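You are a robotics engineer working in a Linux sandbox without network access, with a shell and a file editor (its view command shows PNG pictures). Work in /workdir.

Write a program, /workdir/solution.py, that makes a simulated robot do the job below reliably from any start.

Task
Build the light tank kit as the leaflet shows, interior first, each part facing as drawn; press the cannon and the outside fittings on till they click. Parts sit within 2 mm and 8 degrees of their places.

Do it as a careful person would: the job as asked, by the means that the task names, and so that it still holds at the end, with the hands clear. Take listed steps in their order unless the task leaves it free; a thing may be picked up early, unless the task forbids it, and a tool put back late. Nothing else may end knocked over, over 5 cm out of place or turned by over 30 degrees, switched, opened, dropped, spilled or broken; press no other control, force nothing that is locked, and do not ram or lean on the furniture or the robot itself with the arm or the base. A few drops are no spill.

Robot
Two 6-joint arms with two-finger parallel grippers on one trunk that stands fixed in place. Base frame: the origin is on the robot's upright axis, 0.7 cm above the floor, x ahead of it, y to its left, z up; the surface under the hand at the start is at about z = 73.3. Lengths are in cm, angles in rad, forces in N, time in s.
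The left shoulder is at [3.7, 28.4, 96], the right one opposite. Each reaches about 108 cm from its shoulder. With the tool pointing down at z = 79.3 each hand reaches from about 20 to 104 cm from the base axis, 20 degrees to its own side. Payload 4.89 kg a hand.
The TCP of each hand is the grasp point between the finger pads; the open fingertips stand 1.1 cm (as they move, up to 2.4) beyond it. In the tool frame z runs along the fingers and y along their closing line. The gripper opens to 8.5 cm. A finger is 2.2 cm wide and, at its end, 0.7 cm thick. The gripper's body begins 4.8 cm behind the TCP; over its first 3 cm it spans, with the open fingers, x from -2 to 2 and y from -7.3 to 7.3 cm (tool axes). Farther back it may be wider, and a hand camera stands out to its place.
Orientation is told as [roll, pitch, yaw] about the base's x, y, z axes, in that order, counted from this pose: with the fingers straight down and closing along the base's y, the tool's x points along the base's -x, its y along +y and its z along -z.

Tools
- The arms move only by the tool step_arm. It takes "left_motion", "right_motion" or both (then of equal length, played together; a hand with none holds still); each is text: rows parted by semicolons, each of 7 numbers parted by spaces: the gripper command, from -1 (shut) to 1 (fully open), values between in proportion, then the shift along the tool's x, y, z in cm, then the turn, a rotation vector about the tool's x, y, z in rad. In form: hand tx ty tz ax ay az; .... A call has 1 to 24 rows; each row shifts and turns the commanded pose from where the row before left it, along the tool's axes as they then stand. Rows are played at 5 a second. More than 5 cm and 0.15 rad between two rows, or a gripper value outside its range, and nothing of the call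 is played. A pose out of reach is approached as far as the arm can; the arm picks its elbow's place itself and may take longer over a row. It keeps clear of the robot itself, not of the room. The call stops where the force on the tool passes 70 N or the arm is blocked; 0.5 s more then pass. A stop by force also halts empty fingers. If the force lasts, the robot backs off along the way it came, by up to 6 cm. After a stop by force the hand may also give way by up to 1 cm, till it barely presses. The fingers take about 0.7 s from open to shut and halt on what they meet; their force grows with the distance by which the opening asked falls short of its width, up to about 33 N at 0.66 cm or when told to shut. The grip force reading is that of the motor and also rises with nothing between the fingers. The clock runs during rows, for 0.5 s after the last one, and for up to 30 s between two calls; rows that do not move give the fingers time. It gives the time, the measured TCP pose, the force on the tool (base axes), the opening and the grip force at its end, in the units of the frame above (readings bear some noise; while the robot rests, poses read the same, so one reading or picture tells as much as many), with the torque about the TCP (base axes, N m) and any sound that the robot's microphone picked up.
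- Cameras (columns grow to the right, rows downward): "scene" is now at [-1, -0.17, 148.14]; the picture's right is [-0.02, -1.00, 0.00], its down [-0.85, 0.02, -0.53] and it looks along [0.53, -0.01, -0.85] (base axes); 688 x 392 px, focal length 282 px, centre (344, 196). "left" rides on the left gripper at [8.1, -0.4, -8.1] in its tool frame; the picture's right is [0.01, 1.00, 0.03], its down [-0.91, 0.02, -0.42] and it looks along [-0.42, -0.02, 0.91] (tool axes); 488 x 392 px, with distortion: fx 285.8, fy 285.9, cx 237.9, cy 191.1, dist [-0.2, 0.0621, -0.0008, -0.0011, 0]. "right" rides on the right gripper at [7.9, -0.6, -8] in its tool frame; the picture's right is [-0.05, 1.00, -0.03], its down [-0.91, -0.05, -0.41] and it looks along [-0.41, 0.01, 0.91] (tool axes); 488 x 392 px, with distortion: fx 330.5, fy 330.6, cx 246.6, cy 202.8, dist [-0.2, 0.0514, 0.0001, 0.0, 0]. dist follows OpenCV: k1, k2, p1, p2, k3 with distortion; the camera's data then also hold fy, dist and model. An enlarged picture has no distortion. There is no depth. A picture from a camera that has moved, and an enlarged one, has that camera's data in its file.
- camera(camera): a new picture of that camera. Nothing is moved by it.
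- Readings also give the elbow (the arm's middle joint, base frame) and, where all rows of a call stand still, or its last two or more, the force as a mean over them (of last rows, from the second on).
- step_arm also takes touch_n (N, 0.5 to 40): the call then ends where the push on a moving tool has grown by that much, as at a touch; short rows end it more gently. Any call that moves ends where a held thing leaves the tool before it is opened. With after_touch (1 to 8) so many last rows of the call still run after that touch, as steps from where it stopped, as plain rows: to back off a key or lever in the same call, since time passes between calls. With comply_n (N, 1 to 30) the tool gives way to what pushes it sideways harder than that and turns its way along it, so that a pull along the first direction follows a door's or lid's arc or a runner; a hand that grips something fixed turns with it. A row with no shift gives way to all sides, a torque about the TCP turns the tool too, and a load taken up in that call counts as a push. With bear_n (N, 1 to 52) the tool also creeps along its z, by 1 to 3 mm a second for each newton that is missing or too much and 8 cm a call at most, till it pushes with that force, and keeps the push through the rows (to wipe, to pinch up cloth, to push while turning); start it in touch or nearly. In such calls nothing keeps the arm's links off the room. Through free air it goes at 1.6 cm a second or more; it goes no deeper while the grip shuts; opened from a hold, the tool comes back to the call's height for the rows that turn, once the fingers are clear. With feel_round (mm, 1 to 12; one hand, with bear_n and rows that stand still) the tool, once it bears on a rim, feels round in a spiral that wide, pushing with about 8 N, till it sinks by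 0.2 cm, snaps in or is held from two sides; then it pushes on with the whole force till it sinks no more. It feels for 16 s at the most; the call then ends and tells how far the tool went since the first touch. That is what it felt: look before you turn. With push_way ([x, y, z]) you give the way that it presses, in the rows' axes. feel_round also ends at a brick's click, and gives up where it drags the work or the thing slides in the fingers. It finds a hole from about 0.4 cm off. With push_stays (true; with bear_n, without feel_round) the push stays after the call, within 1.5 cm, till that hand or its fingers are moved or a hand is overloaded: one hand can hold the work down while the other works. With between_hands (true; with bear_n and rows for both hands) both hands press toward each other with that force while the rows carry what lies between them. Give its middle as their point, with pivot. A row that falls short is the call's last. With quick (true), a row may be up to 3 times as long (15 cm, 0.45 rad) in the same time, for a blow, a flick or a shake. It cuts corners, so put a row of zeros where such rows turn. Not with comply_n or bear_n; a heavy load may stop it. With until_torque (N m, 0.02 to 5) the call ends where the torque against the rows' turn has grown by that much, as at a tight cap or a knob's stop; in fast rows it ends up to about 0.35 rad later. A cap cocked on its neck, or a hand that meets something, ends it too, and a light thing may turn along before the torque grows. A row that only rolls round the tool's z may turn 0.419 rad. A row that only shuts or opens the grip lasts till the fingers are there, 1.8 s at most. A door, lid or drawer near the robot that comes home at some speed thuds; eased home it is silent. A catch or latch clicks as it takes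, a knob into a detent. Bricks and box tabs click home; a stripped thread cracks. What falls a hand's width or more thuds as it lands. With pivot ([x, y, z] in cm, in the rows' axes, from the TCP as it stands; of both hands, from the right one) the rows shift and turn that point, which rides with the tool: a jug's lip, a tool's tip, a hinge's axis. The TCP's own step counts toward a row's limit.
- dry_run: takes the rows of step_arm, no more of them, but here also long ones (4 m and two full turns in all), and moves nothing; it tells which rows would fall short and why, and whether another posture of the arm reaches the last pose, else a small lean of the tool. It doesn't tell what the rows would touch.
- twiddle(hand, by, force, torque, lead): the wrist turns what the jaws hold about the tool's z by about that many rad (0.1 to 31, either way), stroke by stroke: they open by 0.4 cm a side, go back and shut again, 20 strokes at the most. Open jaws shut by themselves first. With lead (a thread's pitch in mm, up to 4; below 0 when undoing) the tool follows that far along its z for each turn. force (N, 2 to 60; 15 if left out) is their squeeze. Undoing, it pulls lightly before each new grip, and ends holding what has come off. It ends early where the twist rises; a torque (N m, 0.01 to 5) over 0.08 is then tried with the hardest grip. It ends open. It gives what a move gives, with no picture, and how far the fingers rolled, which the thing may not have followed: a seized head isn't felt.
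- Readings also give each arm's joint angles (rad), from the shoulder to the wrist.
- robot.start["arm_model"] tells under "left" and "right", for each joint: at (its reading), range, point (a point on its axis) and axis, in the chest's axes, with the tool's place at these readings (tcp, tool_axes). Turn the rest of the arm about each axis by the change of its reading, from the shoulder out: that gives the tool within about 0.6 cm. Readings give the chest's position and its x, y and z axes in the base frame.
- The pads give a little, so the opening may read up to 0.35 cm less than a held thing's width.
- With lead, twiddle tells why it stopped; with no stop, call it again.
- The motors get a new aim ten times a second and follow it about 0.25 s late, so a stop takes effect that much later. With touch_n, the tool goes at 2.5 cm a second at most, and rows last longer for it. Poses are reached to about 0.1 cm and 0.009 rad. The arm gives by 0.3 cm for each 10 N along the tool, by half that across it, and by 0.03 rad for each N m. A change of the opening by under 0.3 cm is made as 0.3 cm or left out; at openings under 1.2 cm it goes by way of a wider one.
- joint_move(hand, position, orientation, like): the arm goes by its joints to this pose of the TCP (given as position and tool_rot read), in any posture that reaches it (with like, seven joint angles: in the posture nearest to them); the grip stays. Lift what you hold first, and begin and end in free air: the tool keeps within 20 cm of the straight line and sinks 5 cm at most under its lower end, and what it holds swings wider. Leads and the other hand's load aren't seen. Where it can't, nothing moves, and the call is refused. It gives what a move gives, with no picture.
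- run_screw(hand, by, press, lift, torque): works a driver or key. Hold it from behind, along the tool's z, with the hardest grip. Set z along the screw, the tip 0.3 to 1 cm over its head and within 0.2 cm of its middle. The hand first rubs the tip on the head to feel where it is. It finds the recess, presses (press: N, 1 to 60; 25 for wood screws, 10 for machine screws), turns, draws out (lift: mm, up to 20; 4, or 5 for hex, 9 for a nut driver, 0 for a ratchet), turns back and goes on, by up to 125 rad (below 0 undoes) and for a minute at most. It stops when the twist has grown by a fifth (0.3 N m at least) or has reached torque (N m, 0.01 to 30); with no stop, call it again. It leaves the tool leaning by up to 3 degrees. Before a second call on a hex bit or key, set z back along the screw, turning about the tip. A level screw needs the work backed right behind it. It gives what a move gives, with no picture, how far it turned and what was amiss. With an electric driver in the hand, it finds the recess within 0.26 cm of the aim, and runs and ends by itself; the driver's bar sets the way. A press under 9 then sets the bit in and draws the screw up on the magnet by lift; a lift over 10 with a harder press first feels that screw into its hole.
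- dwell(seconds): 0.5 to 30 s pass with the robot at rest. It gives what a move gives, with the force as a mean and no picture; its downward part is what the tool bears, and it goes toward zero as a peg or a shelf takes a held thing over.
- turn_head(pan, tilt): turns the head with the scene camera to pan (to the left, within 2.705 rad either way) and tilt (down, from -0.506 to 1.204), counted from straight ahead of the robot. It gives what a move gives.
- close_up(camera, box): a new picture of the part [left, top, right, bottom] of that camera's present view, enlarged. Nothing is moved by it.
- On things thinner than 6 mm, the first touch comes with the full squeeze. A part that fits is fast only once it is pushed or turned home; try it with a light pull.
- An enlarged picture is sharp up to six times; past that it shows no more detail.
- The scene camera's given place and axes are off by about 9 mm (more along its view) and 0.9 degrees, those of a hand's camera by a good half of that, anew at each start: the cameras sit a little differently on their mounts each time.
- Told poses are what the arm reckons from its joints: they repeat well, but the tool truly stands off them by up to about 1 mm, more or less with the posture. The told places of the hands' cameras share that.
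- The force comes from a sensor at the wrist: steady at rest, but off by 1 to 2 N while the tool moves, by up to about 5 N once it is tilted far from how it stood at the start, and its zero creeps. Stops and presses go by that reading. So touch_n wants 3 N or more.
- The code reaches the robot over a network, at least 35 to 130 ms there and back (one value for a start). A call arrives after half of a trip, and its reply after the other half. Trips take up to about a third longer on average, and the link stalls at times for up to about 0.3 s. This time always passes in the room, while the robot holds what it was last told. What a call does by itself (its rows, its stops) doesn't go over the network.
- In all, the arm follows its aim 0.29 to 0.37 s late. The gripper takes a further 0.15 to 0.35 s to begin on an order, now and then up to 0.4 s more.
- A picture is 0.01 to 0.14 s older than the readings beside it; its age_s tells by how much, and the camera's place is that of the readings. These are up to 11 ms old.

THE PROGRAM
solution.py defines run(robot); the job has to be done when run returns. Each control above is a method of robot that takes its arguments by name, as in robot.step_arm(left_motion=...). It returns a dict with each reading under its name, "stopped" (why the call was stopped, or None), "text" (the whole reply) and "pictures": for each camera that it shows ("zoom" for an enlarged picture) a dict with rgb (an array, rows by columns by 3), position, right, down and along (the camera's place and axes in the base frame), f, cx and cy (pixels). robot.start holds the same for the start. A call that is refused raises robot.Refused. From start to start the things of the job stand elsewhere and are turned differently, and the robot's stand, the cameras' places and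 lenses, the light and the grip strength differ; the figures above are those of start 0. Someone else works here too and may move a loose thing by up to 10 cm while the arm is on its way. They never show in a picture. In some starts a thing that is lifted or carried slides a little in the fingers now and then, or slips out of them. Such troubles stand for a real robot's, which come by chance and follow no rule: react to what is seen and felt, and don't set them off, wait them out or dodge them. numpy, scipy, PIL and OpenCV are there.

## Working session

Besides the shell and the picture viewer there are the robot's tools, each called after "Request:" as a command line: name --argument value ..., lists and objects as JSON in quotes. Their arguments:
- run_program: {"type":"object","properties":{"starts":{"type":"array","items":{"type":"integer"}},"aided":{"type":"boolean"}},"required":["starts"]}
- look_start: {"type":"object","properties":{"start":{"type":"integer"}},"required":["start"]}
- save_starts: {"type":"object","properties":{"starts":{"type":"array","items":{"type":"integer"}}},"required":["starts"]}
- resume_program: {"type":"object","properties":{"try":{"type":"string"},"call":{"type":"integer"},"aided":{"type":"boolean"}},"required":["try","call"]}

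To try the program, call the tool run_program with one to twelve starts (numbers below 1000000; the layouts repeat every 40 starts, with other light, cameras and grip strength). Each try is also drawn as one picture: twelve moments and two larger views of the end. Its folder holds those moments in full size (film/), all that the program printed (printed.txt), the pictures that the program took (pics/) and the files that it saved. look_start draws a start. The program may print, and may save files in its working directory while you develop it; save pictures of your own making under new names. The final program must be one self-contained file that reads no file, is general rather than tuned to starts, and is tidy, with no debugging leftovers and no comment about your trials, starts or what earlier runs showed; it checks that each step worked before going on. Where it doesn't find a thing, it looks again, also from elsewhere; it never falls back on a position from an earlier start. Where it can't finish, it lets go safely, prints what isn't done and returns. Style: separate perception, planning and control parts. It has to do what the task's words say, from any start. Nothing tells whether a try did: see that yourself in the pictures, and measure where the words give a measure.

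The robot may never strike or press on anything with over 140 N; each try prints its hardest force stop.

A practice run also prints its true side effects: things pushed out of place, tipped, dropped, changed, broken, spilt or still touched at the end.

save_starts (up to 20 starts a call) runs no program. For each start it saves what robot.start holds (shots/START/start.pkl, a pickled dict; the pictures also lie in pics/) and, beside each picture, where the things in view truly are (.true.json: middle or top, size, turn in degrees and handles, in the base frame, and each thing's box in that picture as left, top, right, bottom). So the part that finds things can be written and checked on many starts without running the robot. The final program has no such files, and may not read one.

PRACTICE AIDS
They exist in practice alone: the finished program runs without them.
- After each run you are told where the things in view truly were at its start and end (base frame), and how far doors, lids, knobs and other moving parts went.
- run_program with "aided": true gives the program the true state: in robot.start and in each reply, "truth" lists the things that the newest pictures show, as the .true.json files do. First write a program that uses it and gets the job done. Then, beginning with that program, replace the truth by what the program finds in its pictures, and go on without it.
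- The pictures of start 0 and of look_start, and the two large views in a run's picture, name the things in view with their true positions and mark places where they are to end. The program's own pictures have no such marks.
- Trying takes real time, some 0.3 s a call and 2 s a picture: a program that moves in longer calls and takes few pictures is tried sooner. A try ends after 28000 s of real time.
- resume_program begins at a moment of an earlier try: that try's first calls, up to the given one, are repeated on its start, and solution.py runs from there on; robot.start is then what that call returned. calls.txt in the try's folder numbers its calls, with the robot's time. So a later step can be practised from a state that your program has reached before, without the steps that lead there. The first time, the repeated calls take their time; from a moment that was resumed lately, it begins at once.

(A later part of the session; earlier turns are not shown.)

```bash
cd /workdir/dev && cat src/a_*.py src/b_*.py src/c_*.py src/d_*.py
```

```text
"""Builds the light tank kit with two arms.

Sections: geometry, shapes, perception, planning, control and the job itself.
Lengths are in cm and angles in rad; a pose is a 4 x 4 matrix in the base frame.
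"""
import heapq
import itertools
from collections import namedtuple
from contextlib import suppress
from dataclasses import dataclass, field
from functools import cached_property, lru_cache

import cv2
import numpy as np
from scipy.optimize import least_squares
from scipy.spatial import ConvexHull
from scipy.spatial.transform import Rotation

# ======================================================================================
# Geometry
# ======================================================================================

X, Y, Z = np.eye(3)


def unit(v):
    v = np.asarray(v, float)
    return v / np.maximum(np.linalg.norm(v, axis=-1, keepdims=True), 1e-12)


def turn(vector):
    """The rotation matrix of a rotation vector."""
    return cv2.Rodrigues(np.asarray(vector, float))[0]


def turn_vector(rotation):
    return Rotation.from_matrix(rotation[:3, :3]).as_rotvec()


def turn_between(a, b):
    """The rotation vector of the shortest turn that takes direction a to direction b."""
    axis = np.cross(a, b)
    angle = np.arctan2(np.linalg.norm(axis), np.dot(a, b))
    if angle > np.pi - 1e-6:
        axis = np.cross(a, X if abs(a[0]) < 0.7 else Y)
    return unit(axis) * angle


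def pose(rotation=None, place=(0, 0, 0)):
    result = np.eye(4)
    if rotation is not None:
        result[:3, :3] = rotation
    result[:3, 3] = place
    return result


def shift(vector):
    return pose(None, vector)


def inverse(frame):
    return pose(frame[:3, :3].T, -frame[:3, :3].T @ frame[:3, 3])


def apply(frame, points):
    return np.asarray(points) @ frame[:3, :3].T + frame[:3, 3]


def turned_about(point, vector):
    """The motion that turns by a rotation vector about a point."""
    rotation = turn(vector)
    return pose(rotation, point - rotation @ point)


def heading(direction):
    return np.arctan2(direction[1], direction[0])


def wrap(angle):
    return (angle + np.pi) % (2 * np.pi) - np.pi


def beads(a, b, spacing):
    """Evenly spread points from a to b, no farther apart than the spacing."""
    return np.linspace(a, b, int(np.linalg.norm(np.subtract(b, a)) / spacing) + 2)


def grid(xs, ys):
    """All pairs of two ranges, as a (len(xs), len(ys), 2) array."""
    return np.stack(np.meshgrid(xs, ys, indexing='ij'), -1)


class Solid:
    """A convex piece in one paint: the hull of some points. Smooth ones show only sharp creases."""

    def __init__(self, paint, points, smooth=False):
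        self.paint, self.smooth = paint, smooth
        self.points = np.asarray(points, float)

    def moved(self, frame):
        return Solid(self.paint, apply(frame, self.points), self.smooth)

    def at(self, x=0.0, y=0.0, z=0.0):
        return self.moved(shift([x, y, z]))

    def facets(self):
        """Face planes, and edges as (point, point, face, face)."""
        hull = ConvexHull(self.points)
        same = np.abs(hull.equations[:, None] - hull.equations[None]).max(2) < 1e-5
        firsts, face = np.unique(same.argmax(1), return_inverse=True)
        edges = [(corners[k - 1], corners[k - 2], face[i], face[j])
                 for i, corners in enumerate(hull.simplices)
                 for k, j in enumerate(hull.neighbors[i]) if face[i] < face[j]]
        return hull.equations[firsts], np.array(edges)


class Shape:
    """A rigid thing made of convex solids."""

    CREASE, SHARP_CREASE = np.cos(np.radians([25, 62]))

    def __init__(self, solids):
        self.solids, self.paints = solids, [solid.paint for solid in solids]
        self.planes, edges, normals, limits, count = [], [], [], [], 0
        for solid in solids:
            planes, solid_edges = solid.facets()
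            self.planes.append(planes)
            edges.append(solid_edges[:, :2] + count)
            normals.append(planes[solid_edges[:, 2:], :3])
            limits += [self.SHARP_CREASE if solid.smooth else self.CREASE] * len(solid_edges)
            count += len(solid.points)
        self.points = np.vstack([solid.points for solid in solids])
        self.edges = np.vstack(edges)
        self.edge_normals = np.vstack(normals)
        self.creased = (self.edge_normals[:, 0] * self.edge_normals[:, 1]).sum(1) < limits
        self.bounds = np.array([[solid.points.min(0), solid.points.max(0)] for solid in solids])
        self.low, self.high = self.points.min(0), self.points.max(0)
        self.middle = (self.low + self.high) / 2
        self.radius = np.linalg.norm(self.high - self.low) / 2

    def scaled(self, factor):
        return Shape([Solid(s.paint, s.points * factor, s.smooth) for s in self.solids])

    @cached_property
    def firm(self):
        """The shape without its thin trimmings."""
        return Shape([solid for solid in self.solids if np.ptp(solid.points, axis=0).min() > 0.545])

    @cached_property
    def skeleton(self):
        """Points along its edges, a few millimetres apart."""
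        points = np.vstack([beads(a, b, 0.3) for a, b in self.points[self.edges]])
        return points[np.unique(np.round(points / 0.4), axis=0, return_index=True)[1]]

    @cached_property
    def centre_of_mass(self):
        volumes = [ConvexHull(solid.points).volume for solid in self.solids]
        return np.average(self.bounds.mean(1), axis=0, weights=volumes)

    def cast(self, eye, rays):
        """For unit rays from the eye: distance to the first hit, its solid (or -1) and normal."""
        distance = np.full(len(rays), np.inf)
        solid = np.full(len(rays), -1)
        normal = np.zeros((len(rays), 3))
        middles = self.bounds.mean(1) - eye
        radii = np.linalg.norm(self.bounds[:, 1] - self.bounds[:, 0], axis=1) / 2
        near = (middles @ rays.T) ** 2 > ((middles ** 2).sum(1) - radii ** 2)[:, None]
        for index in np.flatnonzero(near.any(1)):
            planes, which = self.planes[index], np.flatnonzero(near[index])
            slope = planes[:, :3] @ rays[which].T + 1e-12
            along = -(planes[:, :3] @ eye + planes[:, 3])[:, None] / slope
            entries = np.where(slope < 0, along, -np.inf)
            enter = entries.max(0)
            leave = np.where(slope > 0, along, np.inf).min(0)
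            hit = (enter < leave) & (enter > 0) & (enter < distance[which])
            which = which[hit]
            distance[which], solid[which] = enter[hit], index
            normal[which] = planes[entries[:, hit].argmax(0), :3]
        return distance, solid, normal

    def distance(self, points, limit):
        """How far the points are from the shape at least, up to a limit; below 0 inside it."""
        result = np.full(len(points), float(limit))
        near = (points.max(0) > self.bounds[:, 0] - limit) & (points.min(0) < self.bounds[:, 1] + limit)
        for index in np.flatnonzero(near.all(1)):
            from_box = np.linalg.norm(points - np.clip(points, *self.bounds[index]), axis=1)
            planes, which = self.planes[index], from_box < limit
            outside = (points[which] @ planes[:, :3].T + planes[:, 3]).max(1)
            outside = np.where(outside > 0, np.maximum(outside, from_box[which]), outside)
            result[which] = np.minimum(result[which], outside)
        return result

    def outline(self, eye, spacing, aside, wanted=None):
        """Points on the edges that show from the eye, their directions and how plainly they show.

        An edge shows if the surfaces a little aside of it differ in paint, slope or depth;
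        crowded edges count for less.
        """
        start, end = self.points[self.edges[:, 0]], self.points[self.edges[:, 1]]
        facing = np.einsum('efk,ek->ef', self.edge_normals, eye - start) > 0
        shown = np.flatnonzero((facing[:, 0] != facing[:, 1]) | (self.creased & facing.all(1)))
        start, span = start[shown], (end - start)[shown]
        length = np.linalg.norm(np.cross(span, unit(start - eye)), axis=1)
        ends = np.cumsum(length)
        stops = np.arange(spacing / 2, ends[-1], spacing)
        edge = np.searchsorted(ends, stops)
        share = 1 - (ends[edge] - stops) / length[edge]
        points, tangents = start[edge] + share[:, None] * span[edge], unit(span[edge])
        if wanted:
            chosen = wanted(points)
            points, tangents = points[chosen], tangents[chosen]
        across = unit(np.cross(tangents, points - eye)) * aside
        rays = unit(np.vstack([points, points + across, points - across]) - eye)
        depth, solid, normal = (a.reshape(3, len(points), *a.shape[1:]) for a in self.cast(eye, rays))
        depth = np.minimum(depth, 1e4)
        paint = np.array([self.paints.index(p) for p in self.paints] + [-1])[solid]
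        plain = np.select([paint[1] != paint[2], (normal[1] * normal[2]).sum(1) < self.CREASE,
                           np.abs(depth[1] - depth[2]) > 0.3 + 8 * aside], [1.0, 0.6, 0.3], 0.0)
        keep = (plain > 0) & (depth[0] > np.linalg.norm(points - eye, axis=1) - 0.03)
        keep &= solid[1:].max(0) >= 0
        _, cell, crowd = np.unique(np.floor(points[keep]) @ [1, 100, 10000], return_inverse=True, return_counts=True)
        return points[keep], tangents[keep], plain[keep] / np.maximum(crowd[cell] * min(spacing, 1) / 2, 1)


@dataclass(eq=False)
class Body:
    """A shape at a pose."""
    shape: Shape
    pose: np.ndarray

    @cached_property
    def middle(self):
        return apply(self.pose, self.shape.middle)

    @cached_property
    def points(self):
        return apply(self.pose, self.shape.points)

    @cached_property
    def skeleton(self):
        return apply(self.pose, self.shape.skeleton)

    @property
    def bottom(self):
        return self.points[:, 2].min()

    @property
    def upright(self):
        return self.pose[2, 2] > 0.8

    def moved(self, motion):
        return Body(self.shape, motion @ self.pose)

    def cast(self, eye, rays):
        return self.shape.cast(apply(inverse(self.pose), eye), rays @ self.pose[:3, :3])

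    def hides(self, eye, points):
        """Which of the points it hides from the eye."""
        reach = np.linalg.norm(points - eye, axis=1)
        return self.cast(eye, unit(points - eye))[0] < reach - 0.05

    def distance(self, points, limit):
        return self.shape.distance(apply(inverse(self.pose), points), limit)

    def is_near(self, points, limit):
        """Whether each point lies within a limit of the body's bounding box."""
        local = (points - self.pose[:3, 3]) @ self.pose[:3, :3]
        return ((local > self.shape.low - limit) & (local < self.shape.high + limit)).all(-1)


def gap(points, obstacles, limit, radii=0.0):
    """The least distance, up to a limit, between balls at the points and the obstacles."""
    least, radii = limit, np.broadcast_to(radii, len(points))
    for body in obstacles:
        near = body.is_near(points, limit + radii[:, None])
        if near.any():
            least = min(least, (body.distance(points[near], limit + radii.max()) - radii[near]).min())
    return least


# ======================================================================================
# Shapes: the kit at its nominal size (x forward, z up, a part's foot at z = 0)
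# ======================================================================================

SIDES = (-1, 1)


def block(paint, x, y, z):
    """A box; each extent is a (low, high) pair or a half width."""
    spans = [(-e, e) if np.isscalar(e) else e for e in (x, y, z)]
    return Solid(paint, list(itertools.product(*spans)))


def cushion(paint, x, y, z, radius):
    """A box with rounded edges."""
    corners = block(paint, x, y, z).points
    outward = np.sign(corners - corners.mean(0))
    octant = unit([d for d in itertools.product(range(4), repeat=3) if sum(d) == 3])
    return Solid(paint, (corners[:, None] + radius * outward[:, None] * (octant - 1)).reshape(-1, 3), True)


def lathe(paint, profile, axis=Z, facets=24):
    """A body of revolution from (radius, place along the axis) pairs."""
    angles = np.arange(facets) * 2 * np.pi / facets
    points = [(r * np.cos(a), r * np.sin(a), h) for r, h in profile for a in angles]
    return Solid(paint, points, True).moved(pose(turn(turn_between(Z, axis))))


def rod(paint, radius, low, high, axis=Z, facets=24):
    return lathe(paint, [(radius, low), (radius, high)], axis, facets)


def wedge(paint, section, y):
    """A section in x and z, drawn out along y."""
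    return Solid(paint, [(a, b, c) for a, c in section for b in ((-y, y) if np.isscalar(y) else y)])


def holes(x, y):
    """The holes in a part's foot that take the pegs: one in the middle, or two on either side of it."""
    return [rod('track', 0.3, -0.005, 0, facets=12).at(*place) for place in {(x, y), (-x, -y)}]


def peg(x, y, z, paint='green'):
    return lathe(paint, [(0.25, 0), (0.25, 0.38), (0.1, 0.6)], facets=12).at(x, y, z)


def hull_solids():
    top, floor = 4.4, 1.69
    solids = [block('primer', 10.55, 3.54, (1.0, floor)),
              wedge('green', [(11.2, 1.0), (11.2, top), (12.38, 3.03)], 4.61)]
    for side in SIDES:
        solids += [block('green', (side * 10.55, side * 11.2), 4.61, (1.0, top)),
                   block('green', 10.55, (side * 3.54, side * 4.61), (1.0, top)),
                   block('lining', (side * 10.55, side * (10.55 - 0.005)), 3.54, (floor, top)),
                   block('lining', 10.55, (side * 3.54, side * (3.54 - 0.005)), (floor, top)),
                   block('green', 11.79, (side * 4.61, side * 6.8), (4.05, top)),
                   wedge('track', [(-8.8, 0), (8.8, 0), (11.6, 2.2), (11.4, 3.6), (-11.4, 3.6), (-11.6, 2.2)],
                         (side * 4.8, side * 6.6))]
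        solids += [peg(x, side * 4.1, top) for x in (-8.56, -3.21, 2.39, 8.3)]
        solids += [peg(x, side * 5.8, top) for x in (-8.91, -7.11, 1.09, 3.7)]
        solids += [peg(x, side * y, floor - 0.05, 'steel') for x, y in (
            (-9.3, 0.8), (-7.31, 1.2), (-3.71, 1.15), (1.49, 0.9), (5.49, 0.7), (8.68, 1.0))]
    return solids


def gearbox_solids():
    return [block('blue', 1.3, 1.7, (0, 2.02)), rod('blue', 1.2, -1.7, 1.7, Y).at(z=2.2), *holes(0, 1.0),
            *(rod('steel', 1.29, -0.08, 0.08, Y).at(y=y, z=2.2) for y in (-1.2, 0, 1.2))]


def seat_solids():
    return [block('iron', 1.2, 1.3, (0, 1.4)), *holes(0, 0.7),
            cushion('leather', (-0.67, 1.2), 1.2, (1.4, 2.1), 0.26),
            cushion('leather', (-1.2, -0.6), 1.2, (1.4, 3.7), 0.26)]


def shell_bin_solids():
    shell = lathe('brass', [(0.33, 2.1), (0.33, 2.89), (0.05, 3.7)], facets=12)
    return [block('lining', 1.7, 1.6, (0, 2.1)), *holes(0, 0.9),
            *(shell.at(x, y) for x in (-1.2, -0.4, 0.4, 1.2) for y in (-1.1, 0, 1.1))]


def engine_solids():
    solids = [block('grey', 2.4, 1.7, (0, 2.4)), rod('black', 0.8, 3.38, 3.8),
              rod('black', 0.51, 2.4, 3.38, facets=12), *holes(0, 1.15)]
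    for side in SIDES:
        solids.append(cushion('grey', 2.2, (side * 0.52, side * 1.68), (2.4, 3.55), 0.2))
        pipe = lathe('iron', [(0.03, 1.6), (0.13, 1.8), (0.13, 2.7), (0.03, 2.9)], facets=12)
        solids += [pipe.at(x, side * 1.78) for x in (-1.6, -0.5, 0.5, 1.6)]
    return solids


def radiator_solids():
    return [block('black', 0.7, 1.8, (0, 3.5)), rod('brass', 0.3, 3.5, 3.75), *holes(0, 1.2),
            *(block('steel', 0.75, 0.045, (0.5, 3.1)).at(y=0.3 * k) for k in range(-5, 6))]


def fuel_cell_solids():
    return [block('red', 0.8, 1.8, (0, 3.4)), rod('black', 0.35, 3.4, 3.7), *holes(0, 0.8),
            *(block('steel', 0.82, 0.125, (0.01, 3.42)).at(y=side * 1.1) for side in SIDES)]


def rails(x):
    return [block('green', x, (side * 3.5, side * 4.7), (0, 1.2)) for side in SIDES] + holes(0, 4.1)


def nose_deck_solids():
    plate = wedge('green', [(-2.9, 1.2), (-2.9, 1.8), (1.99, 1.8), (2.9, 1.2)], 4.7)
    lamp = lathe('glass', [(0.37, 2.9), (0.32, 3.02), (0.15, 3.12)], X, 12)
    return [plate, *rails(2.9), block('green', (2.3, 2.9), 3.5, (0, 1.2)), peg(0.5, 2.9, 1.8),
            *(lamp.at(y=side * 3.6, z=0.68) for side in SIDES),
            *(block('iron', 0.22, (-4.0, -2.08), (1.8, 1.94)).at(x=-0.07 + 0.6 * k) for k in range(4))]


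def turret_deck_solids():
    return [block('green', 2.9, 4.7, (1.2, 1.8)), *rails(2.9),
            rod('steel', 2.7, 1.8, 1.81, facets=48), peg(-1.2, 0, 1.8), peg(1.4, 0, 1.8)]


def grille_deck_solids():
    solids = [block('green', 2.6, 4.7, (1.2, 1.8)), *rails(2.6)]
    for side in SIDES:
        span = (side * 0.6, side * 3.8)
        solids.append(block('black', 2.0, span, (1.8, 1.81)))
        solids += [block('green', 0.08, span, (1.8, 1.94)).at(x=0.403 * k) for k in range(-5, 6)]
    return solids


def exhaust_deck_solids():
    plate = wedge('green', [(-2.65, 1.2), (-2.15, 1.8), (2.65, 1.8), (2.65, 1.2)], 4.7)
    spoke = block('steel', 1.7, 0.075, (1.8, 1.9))
    return [plate, *rails(2.65), block('green', (-2.65, -2.05), 3.5, (0, 1.2)),
            rod('black', 1.7, 1.8, 1.81, facets=36).at(x=0.25),
            *(spoke.moved(pose(turn(Z * k * np.pi / 6), (0.25, 0, 0))) for k in range(6)),
            *(rod('rust', 0.45, -1.45, 1.75, X).at(y=side * 3.2, z=2.1) for side in SIDES)]


def turret_solids():
    corners = [(x, side * y) for side in SIDES
               for x, y in ((-3.26, 1.78), (-2.3, 2.76), (1.51, 2.76), (2.79, 1.59))]
    return [Solid('green', [(x, y, z) for x, y in corners for z in (0.72, 2.67)]),
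            block('green', 2.3, 1.8, (0, 0.72)), block('green', (2.0, 5.19), 1.4, (0.03, 0.6)),
            peg(-1.2, 0.91, 2.7), peg(0.6, -1.69, 2.7), peg(1.7, -1.69, 2.7),
            *(peg(4.0, side * 0.65, 0.6) for side in SIDES), *holes(1.3, 0)]


def cannon_solids():
    barrel = [rod('tan', 0.45, 1.15, 1.85, X), rod('green', 0.26, 1.85, 7.85, X),
              rod('iron', 0.31, 7.85, 8.45, X)]
    return [block('tan', 1.15, 1.3, (0, 1.8)), *(piece.at(z=1.12) for piece in barrel), *holes(0, 0.65)]


def cupola_solids():
    window = block('black', (1.3, 1.41), 0.24, (0.55, 0.86))
    return [lathe('green', [(1.35, 0), (1.35, 1.11), (1.05, 1.45), (0.5, 1.6)], facets=32), *holes(0, 0),
            *(window.moved(pose(turn(Z * k * np.pi / 4))) for k in range(8))]


def searchlight_solids():
    return [block('black', 1.1, 0.6, (0, 0.8)), *holes(0.55, 0),
            lathe('black', [(0.5, -0.9), (0.7, -0.5), (0.7, 0.92)], X).at(z=1.4),
            lathe('glass', [(0.6, 0.92), (0.3, 1.04)], X).at(z=1.4)]


def hatch_solids():
    return [lathe('tan', [(1.05, 0), (1.05, 0.91), (0.8, 1.2), (0.4, 1.3)], facets=36), *holes(0, 0)]


def crate_solids():
    return [block('tan', 2.23, 0.92, (0, 1.53)), *holes(1.3, 0),
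            *(block('iron', 0.16, 0.98, (0.8, 1.57)).at(x=side * 1.2) for side in SIDES)]


def drum_solids():
    return [block('iron', 1.6, 0.8, (0, 0.8)), rod('orange', 0.85, -1.8, 1.8, X).at(z=1.6), *holes(0.9, 0)]


def leaflet_solids():
    return [wedge('paper', [(-12.6, 0), (12.6, 0), (0.1, 26.9), (-0.1, 26.9)], 21)]


# How each paint looks from above, against the kit's green, as logarithms of red over green,
# blue over green and brightness.
PAINTS = {'green': (0, 0, 0), 'black': (0.05, 0.25, -0.55), 'blue': (-0.18, 0.52, 0.03),
          'brass': (0.3, -0.5, 0), 'glass': (0.05, 0.25, 0.5), 'grey': (0.04, 0.32, 0.27),
          'iron': (0.14, 0.26, -0.5), 'leather': (0.35, 0.16, -0.25), 'lining': (0.15, 0.23, 0.2),
          'primer': (0.51, 0.2, -0.3), 'red': (0.73, 0.19, -0.33), 'rust': (0.4, 0.08, -0.25),
          'steel': (0.07, 0.3, 0.1), 'tan': (0.2, -0.07, 0.35), 'track': (0.07, 0.15, -0.8),
          'orange': (0.49, -0.19, 0), 'paper': (0.05, 0.33, 0.9)}


@dataclass(frozen=True)
class Kind:
    """A kind of part. Its seats are places in the hull's frame, where it faces as the hull does."""
    name: str
    solids: callable
    seats: tuple
    symmetry: int = 1     # in how many turns about its upright axis it looks the same
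    clicks: bool = False
    rivets: tuple = ()    # the first and last rivet's x, where only they show which way it faces


# In the leaflet's order of steps.
KINDS = (Kind('gearbox', gearbox_solids, ((8.7, 0, 1.65),), symmetry=2),
         Kind('seat', seat_solids, ((5.5, 0, 1.65),)),
         Kind('shell bin', shell_bin_solids, ((1.5, 0, 1.65),), symmetry=2),
         Kind('engine', engine_solids, ((-3.7, 0, 1.65),), symmetry=2),
         Kind('radiator', radiator_solids, ((-7.3, 0, 1.65),), symmetry=2),
         Kind('fuel cell', fuel_cell_solids, ((-9.3, 0, 1.65),), symmetry=2),
         Kind('nose deck', nose_deck_solids, ((8.3, 0, 4.4),)),
         Kind('turret deck', turret_deck_solids, ((2.4, 0, 4.4),), rivets=(-2.1, 1.7)),
         Kind('exhaust deck', exhaust_deck_solids, ((-8.55, 0, 4.4),)),
         Kind('grille deck', grille_deck_solids, ((-3.2, 0, 4.4),), rivets=(-1.8, 1.4)),
         Kind('turret', turret_solids, ((2.5, 0, 6.2),)),
         Kind('cannon', cannon_solids, ((6.5, 0, 6.8),), clicks=True),
         Kind('searchlight', searchlight_solids, ((3.65, -1.7, 8.9),), clicks=True),
         Kind('cupola', cupola_solids, ((1.3, 0.9, 8.9),), symmetry=8, clicks=True),
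         Kind('hatch', hatch_solids, ((8.8, 2.9, 6.2),), symmetry=12, clicks=True),
         Kind('crate', crate_solids, ((2.4, 5.8, 4.4), (2.4, -5.8, 4.4)), symmetry=2, clicks=True),
         Kind('drum', drum_solids, ((-8.0, 5.8, 4.4), (-8.0, -5.8, 4.4)), symmetry=2, clicks=True))


@dataclass(eq=False)
class Part:
    kind: Kind
    shape: Shape
    size: float           # over its nominal size
    seat: np.ndarray      # its pose in the hull's frame once it is built in
    body: Body = None     # where it lies loose, if that is known
    built_in: bool = False
    clicked: bool = False
    moves: int = 0        # how often it has been set down somewhere else
    lost_at: np.ndarray = None                     # where it left the fingers, till it is seen again
    looks: list = field(default_factory=list)      # from where it has been looked at
    mirages: list = field(default_factory=list)    # where it seemed to be, but wasn't


def kit_parts(size):
    shapes = {kind: Shape(kind.solids()).scaled(size) for kind in KINDS}
    return [Part(kind, shapes[kind], size, shift(np.multiply(seat, size))) for kind in KINDS for seat in kind.seats]


BOARD_THICKNESS = 0.85


@dataclass(eq=False)
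class World:
    """What is known of the work place. The table's x points away from the robot."""
    table: Body
    board: Body
    leaflet: Body
    tank: Body            # the hull with all that is built in so far
    parts: list = field(default_factory=list)
    misgrips: list = field(default_factory=list)    # tool poses at which a grasp has failed

    @property
    def level(self):
        """The height of the board's top."""
        return self.board.pose[2, 3]

    def loose(self, without=None):
        return [part.body for part in self.parts if part.body and part is not without]

    def things(self, without=None):
        return [self.tank, self.leaflet, *self.loose(without)]

    def obstacles(self, without=None):
        return [self.table, self.board, surroundings(self.table), TRUNK, *self.things(without)]

    def ground(self, points):
        """The height of the board or the table under each of the points."""
        flat = np.column_stack([points[:, :2], np.full(len(points), self.level - 0.1)])
        return np.where(self.board.distance(flat, 0.1) < 0, self.level, self.table.pose[2, 3])

    def seated(self, part):
        return Body(part.shape, self.tank.pose @ part.seat)

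    def seatings(self, part):
        """A part at its seat, in each of the turns in which it looks the same."""
        spins = np.arange(part.kind.symmetry) * 2 * np.pi / part.kind.symmetry
        return [Body(part.shape, self.tank.pose @ part.seat @ pose(turn(Z * spin))) for spin in spins]

    def build_in(self, part):
        solids = self.tank.shape.solids + [solid.moved(part.seat) for solid in part.shape.solids
                                           if solid.points[:, 2].max() > 0.01]
        self.tank = Body(Shape(solids), self.tank.pose)
        part.body, part.built_in = None, True


@lru_cache
def surroundings(table):
    """What stands round the table: walls behind and to the right, a side table and a strip lamp."""
    (front, right, _), (back, left, _) = table.shape.low, table.shape.high
    return Body(Shape([block('grey', (back, back + 50), 200, (-80, 150)),
                       block('grey', 200, (right - 50, right), (-80, 150)),
                       block('grey', (front + 10, back), (left + 1, left + 80), (-80, 20)),
                       block('grey', (front + 15, back), (right, left), (72, 150))]), table.pose)


def resting_turns(shape, symmetry):
    """The rotations in which a shape is likely to lie, upright first."""
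    faces = ConvexHull(shape.points - shape.centre_of_mass).equations
    downs = (Y, Z) if symmetry > 2 else (Y, X, Z) if symmetry == 2 else (Y, -Y, X, -X, Z)
    result = [np.eye(3)]
    for down in downs:
        near = faces[faces[:, :3] @ down > 0.9]
        if len(near) and -near[:, 3].max() < 1.35 * shape.centre_of_mass[2] + 0.3:
            result.append(turn(turn_between(near[near[:, 3].argmax(), :3], -Z)))
    return result


def any_turns(symmetry, count=70):
    """Rotations that bring directions from all round a shape upright."""
    heights, angles = np.linspace(1, -1, count), np.arange(count) * np.pi * (3 - np.sqrt(5)) % (2 * np.pi)
    return [turn(turn_between(turn(Z * angle) @ [np.sqrt(1 - height ** 2), 0, height], Z))
            for height, angle in zip(heights, angles) if angle < 2 * np.pi / min(symmetry, 4) or height == -1]
```

```bash
cd /workdir/dev && cat src/e_*.py src/f_*.py src/h_*.py
```

```text
# ======================================================================================
# Shapes: the robot
# ======================================================================================

OUTWARD = {'left': 1, 'right': -1}
DOWN = np.diag([-1.0, 1.0, -1.0])    # the tool's axes when its fingers point straight down
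WIDEST = 8.5
UPPER_ARM, FOREARM, WRIST_OFFSET, WRIST_LINK, TOOL_LENGTH = 42.5, 39.2, 13.4, 10.0, 24.2
CAMERA_PLACE, CAMERA_END, CAMERA_RADIUS = np.array([8.0, -0.5, -8.0]), np.array([8.5, 0, -9.3]), 2.4
TRUNK = Body(Shape([block('black', (-20, 16), 53, (0, 81))]), np.eye(4))

Posture = namedtuple('Posture', 'azimuth stretch roll limbs')


def posture(side, tool, strict=True):
    """How the arm stands for a tool pose; if it can't, None or else the nearest that it can.

    Stretch is the cosine of the elbow's angle; limbs are (end, end, radius), the upper arm first.
    """
    base = np.array([6.0, 42.0 * OUTWARD[side], 96.0])
    along = tool[:3, 2]
    wrist = tool[:3, 3] - TOOL_LENGTH * along
    distance = max(np.linalg.norm((wrist - base)[:2]), WRIST_OFFSET)
    azimuth = heading(wrist - base) + OUTWARD[side] * np.arcsin(WRIST_OFFSET / distance)
    ahead, left = turn(Z * azimuth).T[:2]
    inward, link = -OUTWARD[side] * left, unit(np.cross(along, left))
    hinge = wrist - WRIST_LINK * link
    forward, upward = (hinge - base) @ ahead, hinge[2] - base[2]
    stretch = (forward ** 2 + upward ** 2 - UPPER_ARM ** 2 - FOREARM ** 2) / (2 * UPPER_ARM * FOREARM)
    roll = np.arctan2(np.cross(link, tool[:3, 0]) @ along, -link @ tool[:3, 0])
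    if strict and not (distance > WRIST_OFFSET + 2 and -0.9 < stretch < 0.98 and abs(roll) < 2.98):
        return None
    stretch = np.clip(stretch, -1, 1)
    rise = np.arctan2(upward, forward) + np.arctan2(np.sqrt(1 - stretch ** 2), UPPER_ARM / FOREARM + stretch)
    elbow = base + UPPER_ARM * (np.cos(rise) * ahead + np.sin(rise) * Z)
    limbs = [(base + 13.8 * inward, elbow + 13.8 * inward, 5.5),
             (elbow + 2 * inward, elbow + 14 * inward, 5.5),
             (elbow + 0.7 * inward, hinge - 12.7 * inward, 4.0),
             (hinge - 14.7 * inward, hinge, 4.0),
             (hinge - link, wrist + link, 4.0),
             (wrist - 2 * along, wrist + 12.5 * along, 4.3),
             (*apply(tool, [(3, 0, -13), CAMERA_END]), CAMERA_RADIUS)]
    return Posture(azimuth, stretch, roll, limbs)


def fingertip(opening):
    """How far the fingertips stand beyond the TCP."""
    return np.sqrt(5.75 ** 2 - (opening / 2 - 0.55) ** 2) - 3.3


def finger_pieces(opening):
    """A finger's pad and links, each as a half width and an outline in the tool's y and z."""
    y, z = opening / 2, fingertip(opening)
    crank = (5.6 + 0.14 * opening, -6.6 - 0.28 * opening)
    return [(1.1, [(y, z), (y + 0.72, z), (y + 0.72, z - 3.75), (y, z - 3.75)]),
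            (0.75, [(y + 0.7, z - 0.5), (y + 1.35, z - 0.9), (y + 3.05, z - 4.9), (y + 0.1, z - 4.9)]),
            (1.95, [(y + 0.1, z - 4.3), (y + 0.75, z - 3.75), (y + 1.4, z - 4.3), (2.0, -7.9), (0.6, -7.9)]),
            (1.4, [(y + 1.5, z - 4.6), (y + 3.05, z - 4.9), crank, (3.0, -8.9)])]


@lru_cache
def gripper_shape(opening):
    return Shape([Solid('black', [(x, side * y, z) for y, z in outline for x in (-half, half)])
                  for half, outline in finger_pieces(opening) for side in SIDES])


@lru_cache
def gripper_points(*openings):
    """Points all over the fingers at each of the openings, and on the palm."""
    points = [(x, y, -6.0) for x in (-2, 0, 2) for y in (-2, 0, 2)]
    for half, outline in itertools.chain(*map(finger_pieces, openings)):
        fine = half < 1.2
        for a, b in zip(outline, outline[1:] + outline[:1]):
            points += [(x, side * y, z) for y, z in beads(a, b, 0.5 if fine else 1.5)[1:]
                       for x in beads(-half, half, 0.8 if fine else 2) for side in SIDES]
    return np.array(points)


def arm_bodies(side, tool, opening):
    """The arm and its gripper, as things that hide or hinder."""
    stance = posture(side, tool)
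    limbs = [rod('grey', radius + 0.5, -radius, np.linalg.norm(b - a) + radius, unit(b - a), 8).at(*a)
             for a, b, radius in (stance.limbs if stance else [])]
    return [Body(gripper_shape(round(opening, 1)), tool)] + ([Body(Shape(limbs), np.eye(4))] if limbs else [])


# ======================================================================================
# Perception: fitting shapes to the edges in pictures
# ======================================================================================

def camera_frame(picture):
    """The camera pose that a picture's data tell."""
    u, _, vt = np.linalg.svd(np.column_stack([picture['right'], picture['down'], picture['along']]))
    return pose(u @ vt, picture['position'])


class View:
    """A picture without distortion and the pose of its camera.

    Blockers are bodies of the robot that may stand in the picture; green is the tint that the
    kit's green has for this camera, if known.
    """

    def __init__(self, picture, mount_error=None, blockers=(), green=None):
        self.told = camera_frame(picture)
        self.frame = self.told if mount_error is None else self.told @ mount_error
        self.focal = picture['f']
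        self.centre = np.array([picture['cx'], picture['cy']]) - 0.5
        self.rgb = np.asarray(picture['rgb'], np.float32)
        self.size = np.array(self.rgb.shape[1::-1])
        self.tones = cv2.GaussianBlur(self.rgb, (0, 0), 0.9)
        self.grain = max(np.median(np.linalg.norm(np.diff(self.tones[::4], axis=1), axis=2)), 0.5)
        self.blockers, self.green = list(blockers), green

    @property
    def eye(self):
        return self.frame[:3, 3]

    def project(self, points):
        local = apply(inverse(self.frame), points)
        return local[..., :2] / np.maximum(local[..., 2:], 1e-3) * self.focal + self.centre

    def rays(self, pixels):
        flat = (np.asarray(pixels, float) - self.centre) / self.focal
        return unit(np.concatenate([flat, np.ones_like(flat[..., :1])], -1)) @ self.frame[:3, :3].T

    def on_level(self, pixels, level):
        """Where the pixels' rays meet a level plane."""
        rays = self.rays(pixels)
        return self.eye + rays * (level - self.eye[2]) / np.minimum(rays[..., 2:], -1e-3)

    def shows(self, pixels, margin=2):
        return ((pixels >= margin) & (pixels <= self.size - 1 - margin)).all(-1)

    def pixels_per_cm(self, point):
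        return self.focal / max(apply(inverse(self.frame), point)[2], 1.0)

    def hidden(self, points, others):
        result = np.zeros(len(points), bool)
        for other in (*others, *self.blockers):
            result |= other.hides(self.eye, points)
        return result


def sample(image, pixels):
    """The image's values at a (rows, columns, 2) array of places."""
    return cv2.remap(image, pixels.astype(np.float32), None, cv2.INTER_LINEAR,
                     borderMode=cv2.BORDER_REPLICATE)


class EdgeMatch:
    """The picture's edges that run beside a body's edges, within some reach (cm).

    For each of the body's edge points it holds a few offsets (pixels) with their strengths,
    and the gradient of the offset by the point's place.
    """

    CHOICES = 5

    def __init__(self, body, view, reach, others=(), gap=6):
        self.scale = view.pixels_per_cm(body.middle)
        eye = apply(inverse(body.pose), view.eye)
        points, tangents, plain = body.shape.outline(
            eye, gap / self.scale, 1.5 / self.scale, lambda p: view.shows(view.project(apply(body.pose, p)), 4))
        points, tangents = apply(body.pose, points), tangents @ body.pose[:3, :3].T
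        keep = ~view.hidden(points, others)
        self.points, self.plain = points[keep], plain[keep]
        self.pixels = view.project(self.points)
        along = unit(view.project(self.points + 0.01 * tangents[keep]) - self.pixels)
        self.normals = along[:, ::-1] * [1, -1]
        local = apply(inverse(view.frame), self.points)
        depthwise = -(self.normals * local[:, :2]).sum(1) / local[:, 2]
        self.gradients = (np.column_stack([self.normals, depthwise]) * view.focal
                          / local[:, 2:]) @ view.frame[:3, :3].T
        self.reach = max(reach * self.scale, 3.0)
        self.offsets = self.strengths = np.zeros((0, self.CHOICES))
        if len(self.points):
            self._scan(view, along)

    def _scan(self, view, along):
        steps = np.arange(-np.ceil(self.reach) - 2, np.ceil(self.reach) + 3)
        line = self.pixels[:, None] + steps[:, None] * self.normals[:, None]
        before, middle, after = (sample(view.tones, line + k * along[:, None]) for k in (-2, 0, 2))
        mean = (before + middle + after) / 3
        rise = np.linalg.norm(mean[:, 2:] - mean[:, :-2], axis=2) / 2
        drift = np.linalg.norm(after - before, axis=2)[:, 2:-2] / 4
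        left, peak, right = rise[:, :-2], rise[:, 1:-1], rise[:, 2:]
        clear = np.maximum(peak - 1.5 * drift - view.grain, 0)
        strength = clear / (clear + 2 * view.grain) * ((peak > left) & (peak >= right))
        offset = steps[2:-2] + 0.5 * (right - left) / np.maximum(2 * peak - left - right, 1e-6)
        best = np.argsort(-strength * (2 * self.reach - np.abs(steps[2:-2])), axis=1)[:, :self.CHOICES]
        self.strengths = np.take_along_axis(strength, best, 1)
        self.offsets = np.take_along_axis(np.where(strength > 0, offset, 0), best, 1)

    def motion_slopes(self, pivot):
        """How the edge points move across their edges as the body turns about a pivot and shifts."""
        return np.hstack([np.cross(self.points - pivot, self.gradients), self.gradients])

    def found(self, within=0.025):
        """For each edge point, how surely the picture has an edge there (0 to 1)."""
        width = max(within * self.scale, 1.0)
        near = np.exp(-0.5 * (self.offsets / width) ** 2)
        return (np.minimum(self.strengths * 2.5, 1) * near).max(1, initial=0)


def solve_edges(matches, slopes, stiffness, rest):
    """The step of the parameters that lays the edges on the picture's.

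    Each point is drawn to the nearby edges through a window that narrows; springs of the
    given stiffness draw the step toward rest.
    """
    slopes = np.vstack(slopes)
    offsets = np.vstack([m.offsets for m in matches])
    strengths = np.vstack([m.strengths for m in matches])
    plain = np.concatenate([m.plain for m in matches])
    reach = np.concatenate([np.full(len(m.plain), m.reach) for m in matches])
    step = np.zeros(slopes.shape[1])
    for share in (0.5, 0.5, 0.4, 0.3, 0.25, 0.2, 0.2):
        window = np.maximum(share * reach, 0.9)
        weights = strengths * np.exp(-0.5 * ((offsets - (slopes @ step)[:, None]) / window[:, None]) ** 2)
        total = weights.sum(1) + 1e-9
        aims = (weights * offsets).sum(1) / total
        weighted = slopes.T * (plain * total / (total + 0.15) / window ** 2)
        step = np.linalg.solve(weighted @ slopes + stiffness, weighted @ aims + stiffness @ rest)
    return step


FREE = np.array([0.2, 0.2, 0.3, 1.0, 1.0, 0.5])
LEVEL = np.array([0.001, 0.001, 0.3, 1.0, 1.0, 0.5])
RESTING = np.array([0.02, 0.02, 0.3, 1.0, 1.0, 0.01])
LEANING = np.array([0.2, 0.2, 0.3, 1.0, 1.0, 0.01])
STANDING = np.array([0.002, 0.002, 0.03, 0.1, 0.1, 0.002])
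LOOSE = np.array([0.01, 0.01, 0.3, 5.0, 5.0, 5.0])
HELD = np.array([0.002, 0.002, 0.01, 0.1, 0.1, 0.002])
SLIDING = np.array([0.002, 0.002, 0.01, 0.01, 0.1, 0.5])
SWINGING = np.array([0.002, 0.2, 0.01, 0.5, 0.1, 0.5])
TUMBLED = np.array([0.3, 0.3, 0.3, 2.0, 2.0, 2.0])
FLAT = np.array([0.001, 0.001, 0.3, 3.0, 3.0, 0.01])


def fit(body, views, others=(), reaches=(0.5, 0.25, 0.1, 0.05), slack=FREE, gap=6, axes=np.eye(3)):
    """The body moved onto its edges in the views; slack tells how freely it turns and shifts on the axes."""
    axes = np.kron(np.eye(2), axes)
    first, stiffness = body, axes @ np.diag(1 / np.square(slack)) @ axes.T
    for reach in reaches:
        matches = [EdgeMatch(body, view, reach, others, gap) for view in views]
        pivot = body.middle
        rest = np.r_[turn_vector(first.pose @ inverse(body.pose)), first.middle - pivot]
        step = solve_edges(matches, [m.motion_slopes(pivot) for m in matches], stiffness, rest)
        body = body.moved(shift(step[3:]) @ turned_about(pivot, step[:3]))
    return body


def edge_share(body, views, others=(), gap=6):
    """The share of the body's visible edges that the views show."""
    matches = [EdgeMatch(body, view, 0.06, others, gap) for view in views]
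    return sum(m.found() @ m.plain for m in matches) / (sum(m.plain.sum() for m in matches) + 3)


def calibrate(sights):
    """The pose and size of a level body, and each camera's error on its mount.

    Sights are (camera, view, the body as fitted to that view alone), the best first.
    """
    cameras = sorted({camera for camera, _, _ in sights})
    matches = [EdgeMatch(body, view, 0.06) for _, view, body in sights]
    weights = [unit(match.found() * match.plain) / match.scale for match in matches]

    def unpack(values):
        errors = {camera: pose(turn(e[:3]), e[3:]) for camera, e in zip(cameras, values[5:].reshape(-1, 6))}
        return pose(turn(Z * values[3]), values[:3]), values[4], errors

    def misfit(values):
        frame, size, errors = unpack(values)
        terms = [(values[5:].reshape(-1, 2, 3) / [[1.2], [70]]).ravel()]
        for (camera, view, body), match, weight in zip(sights, matches, weights):
            view.frame = view.told @ errors[camera]
            pixels = view.project(apply(frame, size * apply(inverse(body.pose), match.points)))
            offsets = weight * ((pixels - match.pixels) * match.normals).sum(1)
            terms.append(offsets / (1 + offsets @ offsets / 0.1 ** 2) ** 0.25)
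        return np.concatenate(terms)

    first = np.r_[sights[0][2].pose[:3, 3], heading(sights[0][2].pose[:3, 0]), 1, np.zeros(6 * len(cameras))]
    return unpack(least_squares(misfit, first, ftol=1e-4).x)


# ======================================================================================
# Perception: the work place
# ======================================================================================

TABLE_HEIGHT = 73.3    # a first guess, good to a centimetre or two


def sight_hull(view):
    """The hull's rough place in a wide view, or None."""
    finder = Finder(Shape(hull_solids()), [np.eye(3)], 2, 1.2)
    patches = [Patch(view, np.array([x, 0, TABLE_HEIGHT + 3.2]), (20, 45), finder.step) for x in (45, 80)]
    seen = best(seen for patch in patches for seen in finder.proposals(patch, 1))
    return seen.body if seen.likeness > 0.37 else None


def sight_tank(view, tank, extent, slack, others=()):
    """The tank as a close view shows it, within some extent of where it was thought to be."""
    finder = Finder(tank.shape, [np.eye(3)], 1, 0.8)
    rough = [seen.body for seen in finder.proposals(Patch(view, tank.middle, (extent, extent), finder.step), 2)]
    rough += [body.moved(turned_about(body.pose[:3, 3], Z * np.pi)) for body in rough]
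    return best(sighting(fit(body, [view], others, (1.5, 1.2, 0.9, 0.6, 0.3, 0.15, 0.08), slack), [view], others)
                for body in rough)


def agreeing_sights(views, hull):
    """For (camera, view) pairs, those that show the hull facing as most do, with it; the best first."""
    sights = sorted(((*sight_tank(view, hull, 6, LOOSE), camera, view) for camera, view in views), key=lambda s: -s[0])
    ahead = sum(likeness * body.pose[:3, 0] for likeness, body, _, _ in sights)
    return [(camera, view, body) for _, body, camera, view in sights
            if edge_share(body, [view]) > 0.45 and body.pose[:3, 0] @ unit(ahead) > 0.98]


def measure_hull(views, hull):
    """The hull, its size and the cameras' errors from (camera, view) pairs; None unless nearly all agree."""
    sights, size = agreeing_sights(views, hull), 1.0
    for reaches in ((0.8, 0.5, 0.3, 0.15, 0.08, 0.05), (0.3, 0.15, 0.08, 0.05), (0.1, 0.05)):
        if {sight[0] for sight in sights} != {camera for camera, _ in views}:
            return None
        frame, factor, errors = calibrate(sights)
        hull, size = Body(hull.shape.scaled(factor), frame), size * factor
        for camera, view in views:
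            view.frame = view.told @ errors[camera]
        sights = [(camera, view, fit(hull, [view], (), reaches, LOOSE)) for camera, view in views]
        sights = [(camera, view, body) for camera, view, body in sights if edge_share(body, [view]) > 0.5]
    measure_hull.seen = [(c[0], round(edge_share(hull, [v]), 2)) for c, v in views], len(sights)  # DEV
    return (hull, size, errors) if len(sights) >= len(views) - 2 else None


def sight_leaflet(view, hull):
    finder = Finder(Shape(leaflet_solids()), [np.eye(3)], 2, 2.0)
    patch = Patch(view, hull.middle + [26, 0, 11], (20, 30), finder.step)
    return best(sighting(fit(seen.body, [view], [hull], (3, 2, 1, 1), FLAT, 3), [view], [hull])
                for seen in finder.proposals(patch, 4)).body


def sight_tops(view, hull, leaflet):
    """The table and the board on it, from the steps in colour along lines out from the hull."""
    places = np.arange(-100, 100, 0.5)

    def from_above(frame):
        points = apply(frame, grid(places, places) @ [X, Y])
        pixels = view.project(points)
        hidden = view.hidden(points.reshape(-1, 3), [hull, leaflet, TRUNK]).reshape(points.shape[:2])
        unseen = cv2.dilate(np.uint8(hidden | ~view.shows(pixels)), np.ones((9, 9)))
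        return np.ma.array(sample(view.tones, pixels), mask=np.dstack([unseen] * 3))

    def steps(picture, axis, span, average=np.ma.median):
        band = np.compress((places > span[0]) & (places < span[1]), picture, 1 - axis)
        rises = np.roll(band, -1, axis) - np.roll(band, 1, axis)
        return np.ma.masked_where(rises.count(1 - axis) < 16, average(rises, 1 - axis)).filled(0)

    def peak(values, low, high):
        return places[np.argmax(np.where((places > low) & (places < high), values, -np.inf))]

    def squareness(frame):
        return np.square(steps(from_above(frame), 0, (-40, 40), np.ma.sum)[np.abs(places + 4) < 24]).sum()

    frame = pose(turn(Z * heading(leaflet.pose[:3, 0] * np.sign(leaflet.pose[0, 0]))), hull.pose[:3, 3])
    for spread in (0.45, 0.05):
        frame = max((frame @ pose(turn(Z * angle)) for angle in np.linspace(-spread, spread, 15)), key=squareness)
    picture = from_above(frame) ** 3
    paler = steps(picture, 0, (-35, 35))[:, 2]
    board_x = peak(paler, -30, -8), peak(-paler, 3, 22)
    paler = steps(picture, 1, board_x)[:, 2]
    board_y = peak(paler, -52, -26), peak(-paler, 26, 52)
    board = Body(Shape([block('lining', board_x, board_y, (-BOARD_THICKNESS, 0))]), frame)
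    frame = shift(-Z * BOARD_THICKNESS) @ frame
    picture = from_above(frame)
    picture = np.ma.array(tints(picture) * [3, 3, 1], mask=picture.mask)
    change = np.linalg.norm(steps(picture, 0, (board_y[0] - 8, board_y[1] + 8)), axis=1)
    table_x = peak(change, board_x[0] - 12, board_x[0] - 2.5), peak(change, board_x[1] + 28, board_x[1] + 58)
    change = np.linalg.norm(steps(picture, 1, (board_x[0], board_x[1] + 15)), axis=1)
    table_y = peak(change, board_y[0] - 35, board_y[0] - 5), peak(change, board_y[1] + 5, board_y[1] + 35)
    return Body(Shape([block('rust', table_x, table_y, (-4, 0))]), frame), board


def trimmed(board, view, others):
    """The board with each of its sides moved onto its edge in a close view."""
    for reach in (0.7, 0.3):
        match = EdgeMatch(board, view, reach, others)
        sides = np.array([board.shape.low, board.shape.high])[:, :2]
        on_side = np.abs(apply(inverse(board.pose), match.points)[:, None, :2] - sides) < 0.01
        slopes = (on_side * (match.gradients @ board.pose[:3, :2])[:, None]).reshape(-1, 4)
        slopes = np.column_stack([slopes, match.motion_slopes(board.pose[:3, 3])[:, 2]])
        step = solve_edges([match], [slopes], np.diag([4, 4, 4, 4, 1e4]), np.zeros(5))
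        top = block('lining', *(sides + step[:4].reshape(2, 2)).T, (-BOARD_THICKNESS, 0))
        board = Body(Shape([top]), board.pose @ pose(turn(Z * step[4])))
    return board


def sight_room(view, hull):
    leaflet = sight_leaflet(view, hull)
    return World(*sight_tops(view, hull, leaflet), leaflet, hull)


def table_patches(view, world):
    """Patches that cover as much of the table as the view shows, in rings round the camera."""
    patches = []
    for distance in np.arange(24.0, 140.0, 16.0):
        for angle in np.arange(-2.0, 2.0, 24 / (distance + 8)):
            spot = np.r_[view.eye[:2], world.level + 1] + distance * turn(Z * angle)[:, 0]
            if world.table.is_near(spot, 8) and view.shows(view.project(spot), -12 * view.pixels_per_cm(spot)):
                patches.append(Patch(view, spot, (9.5, 12.5), PART_STEP))
    return patches
```

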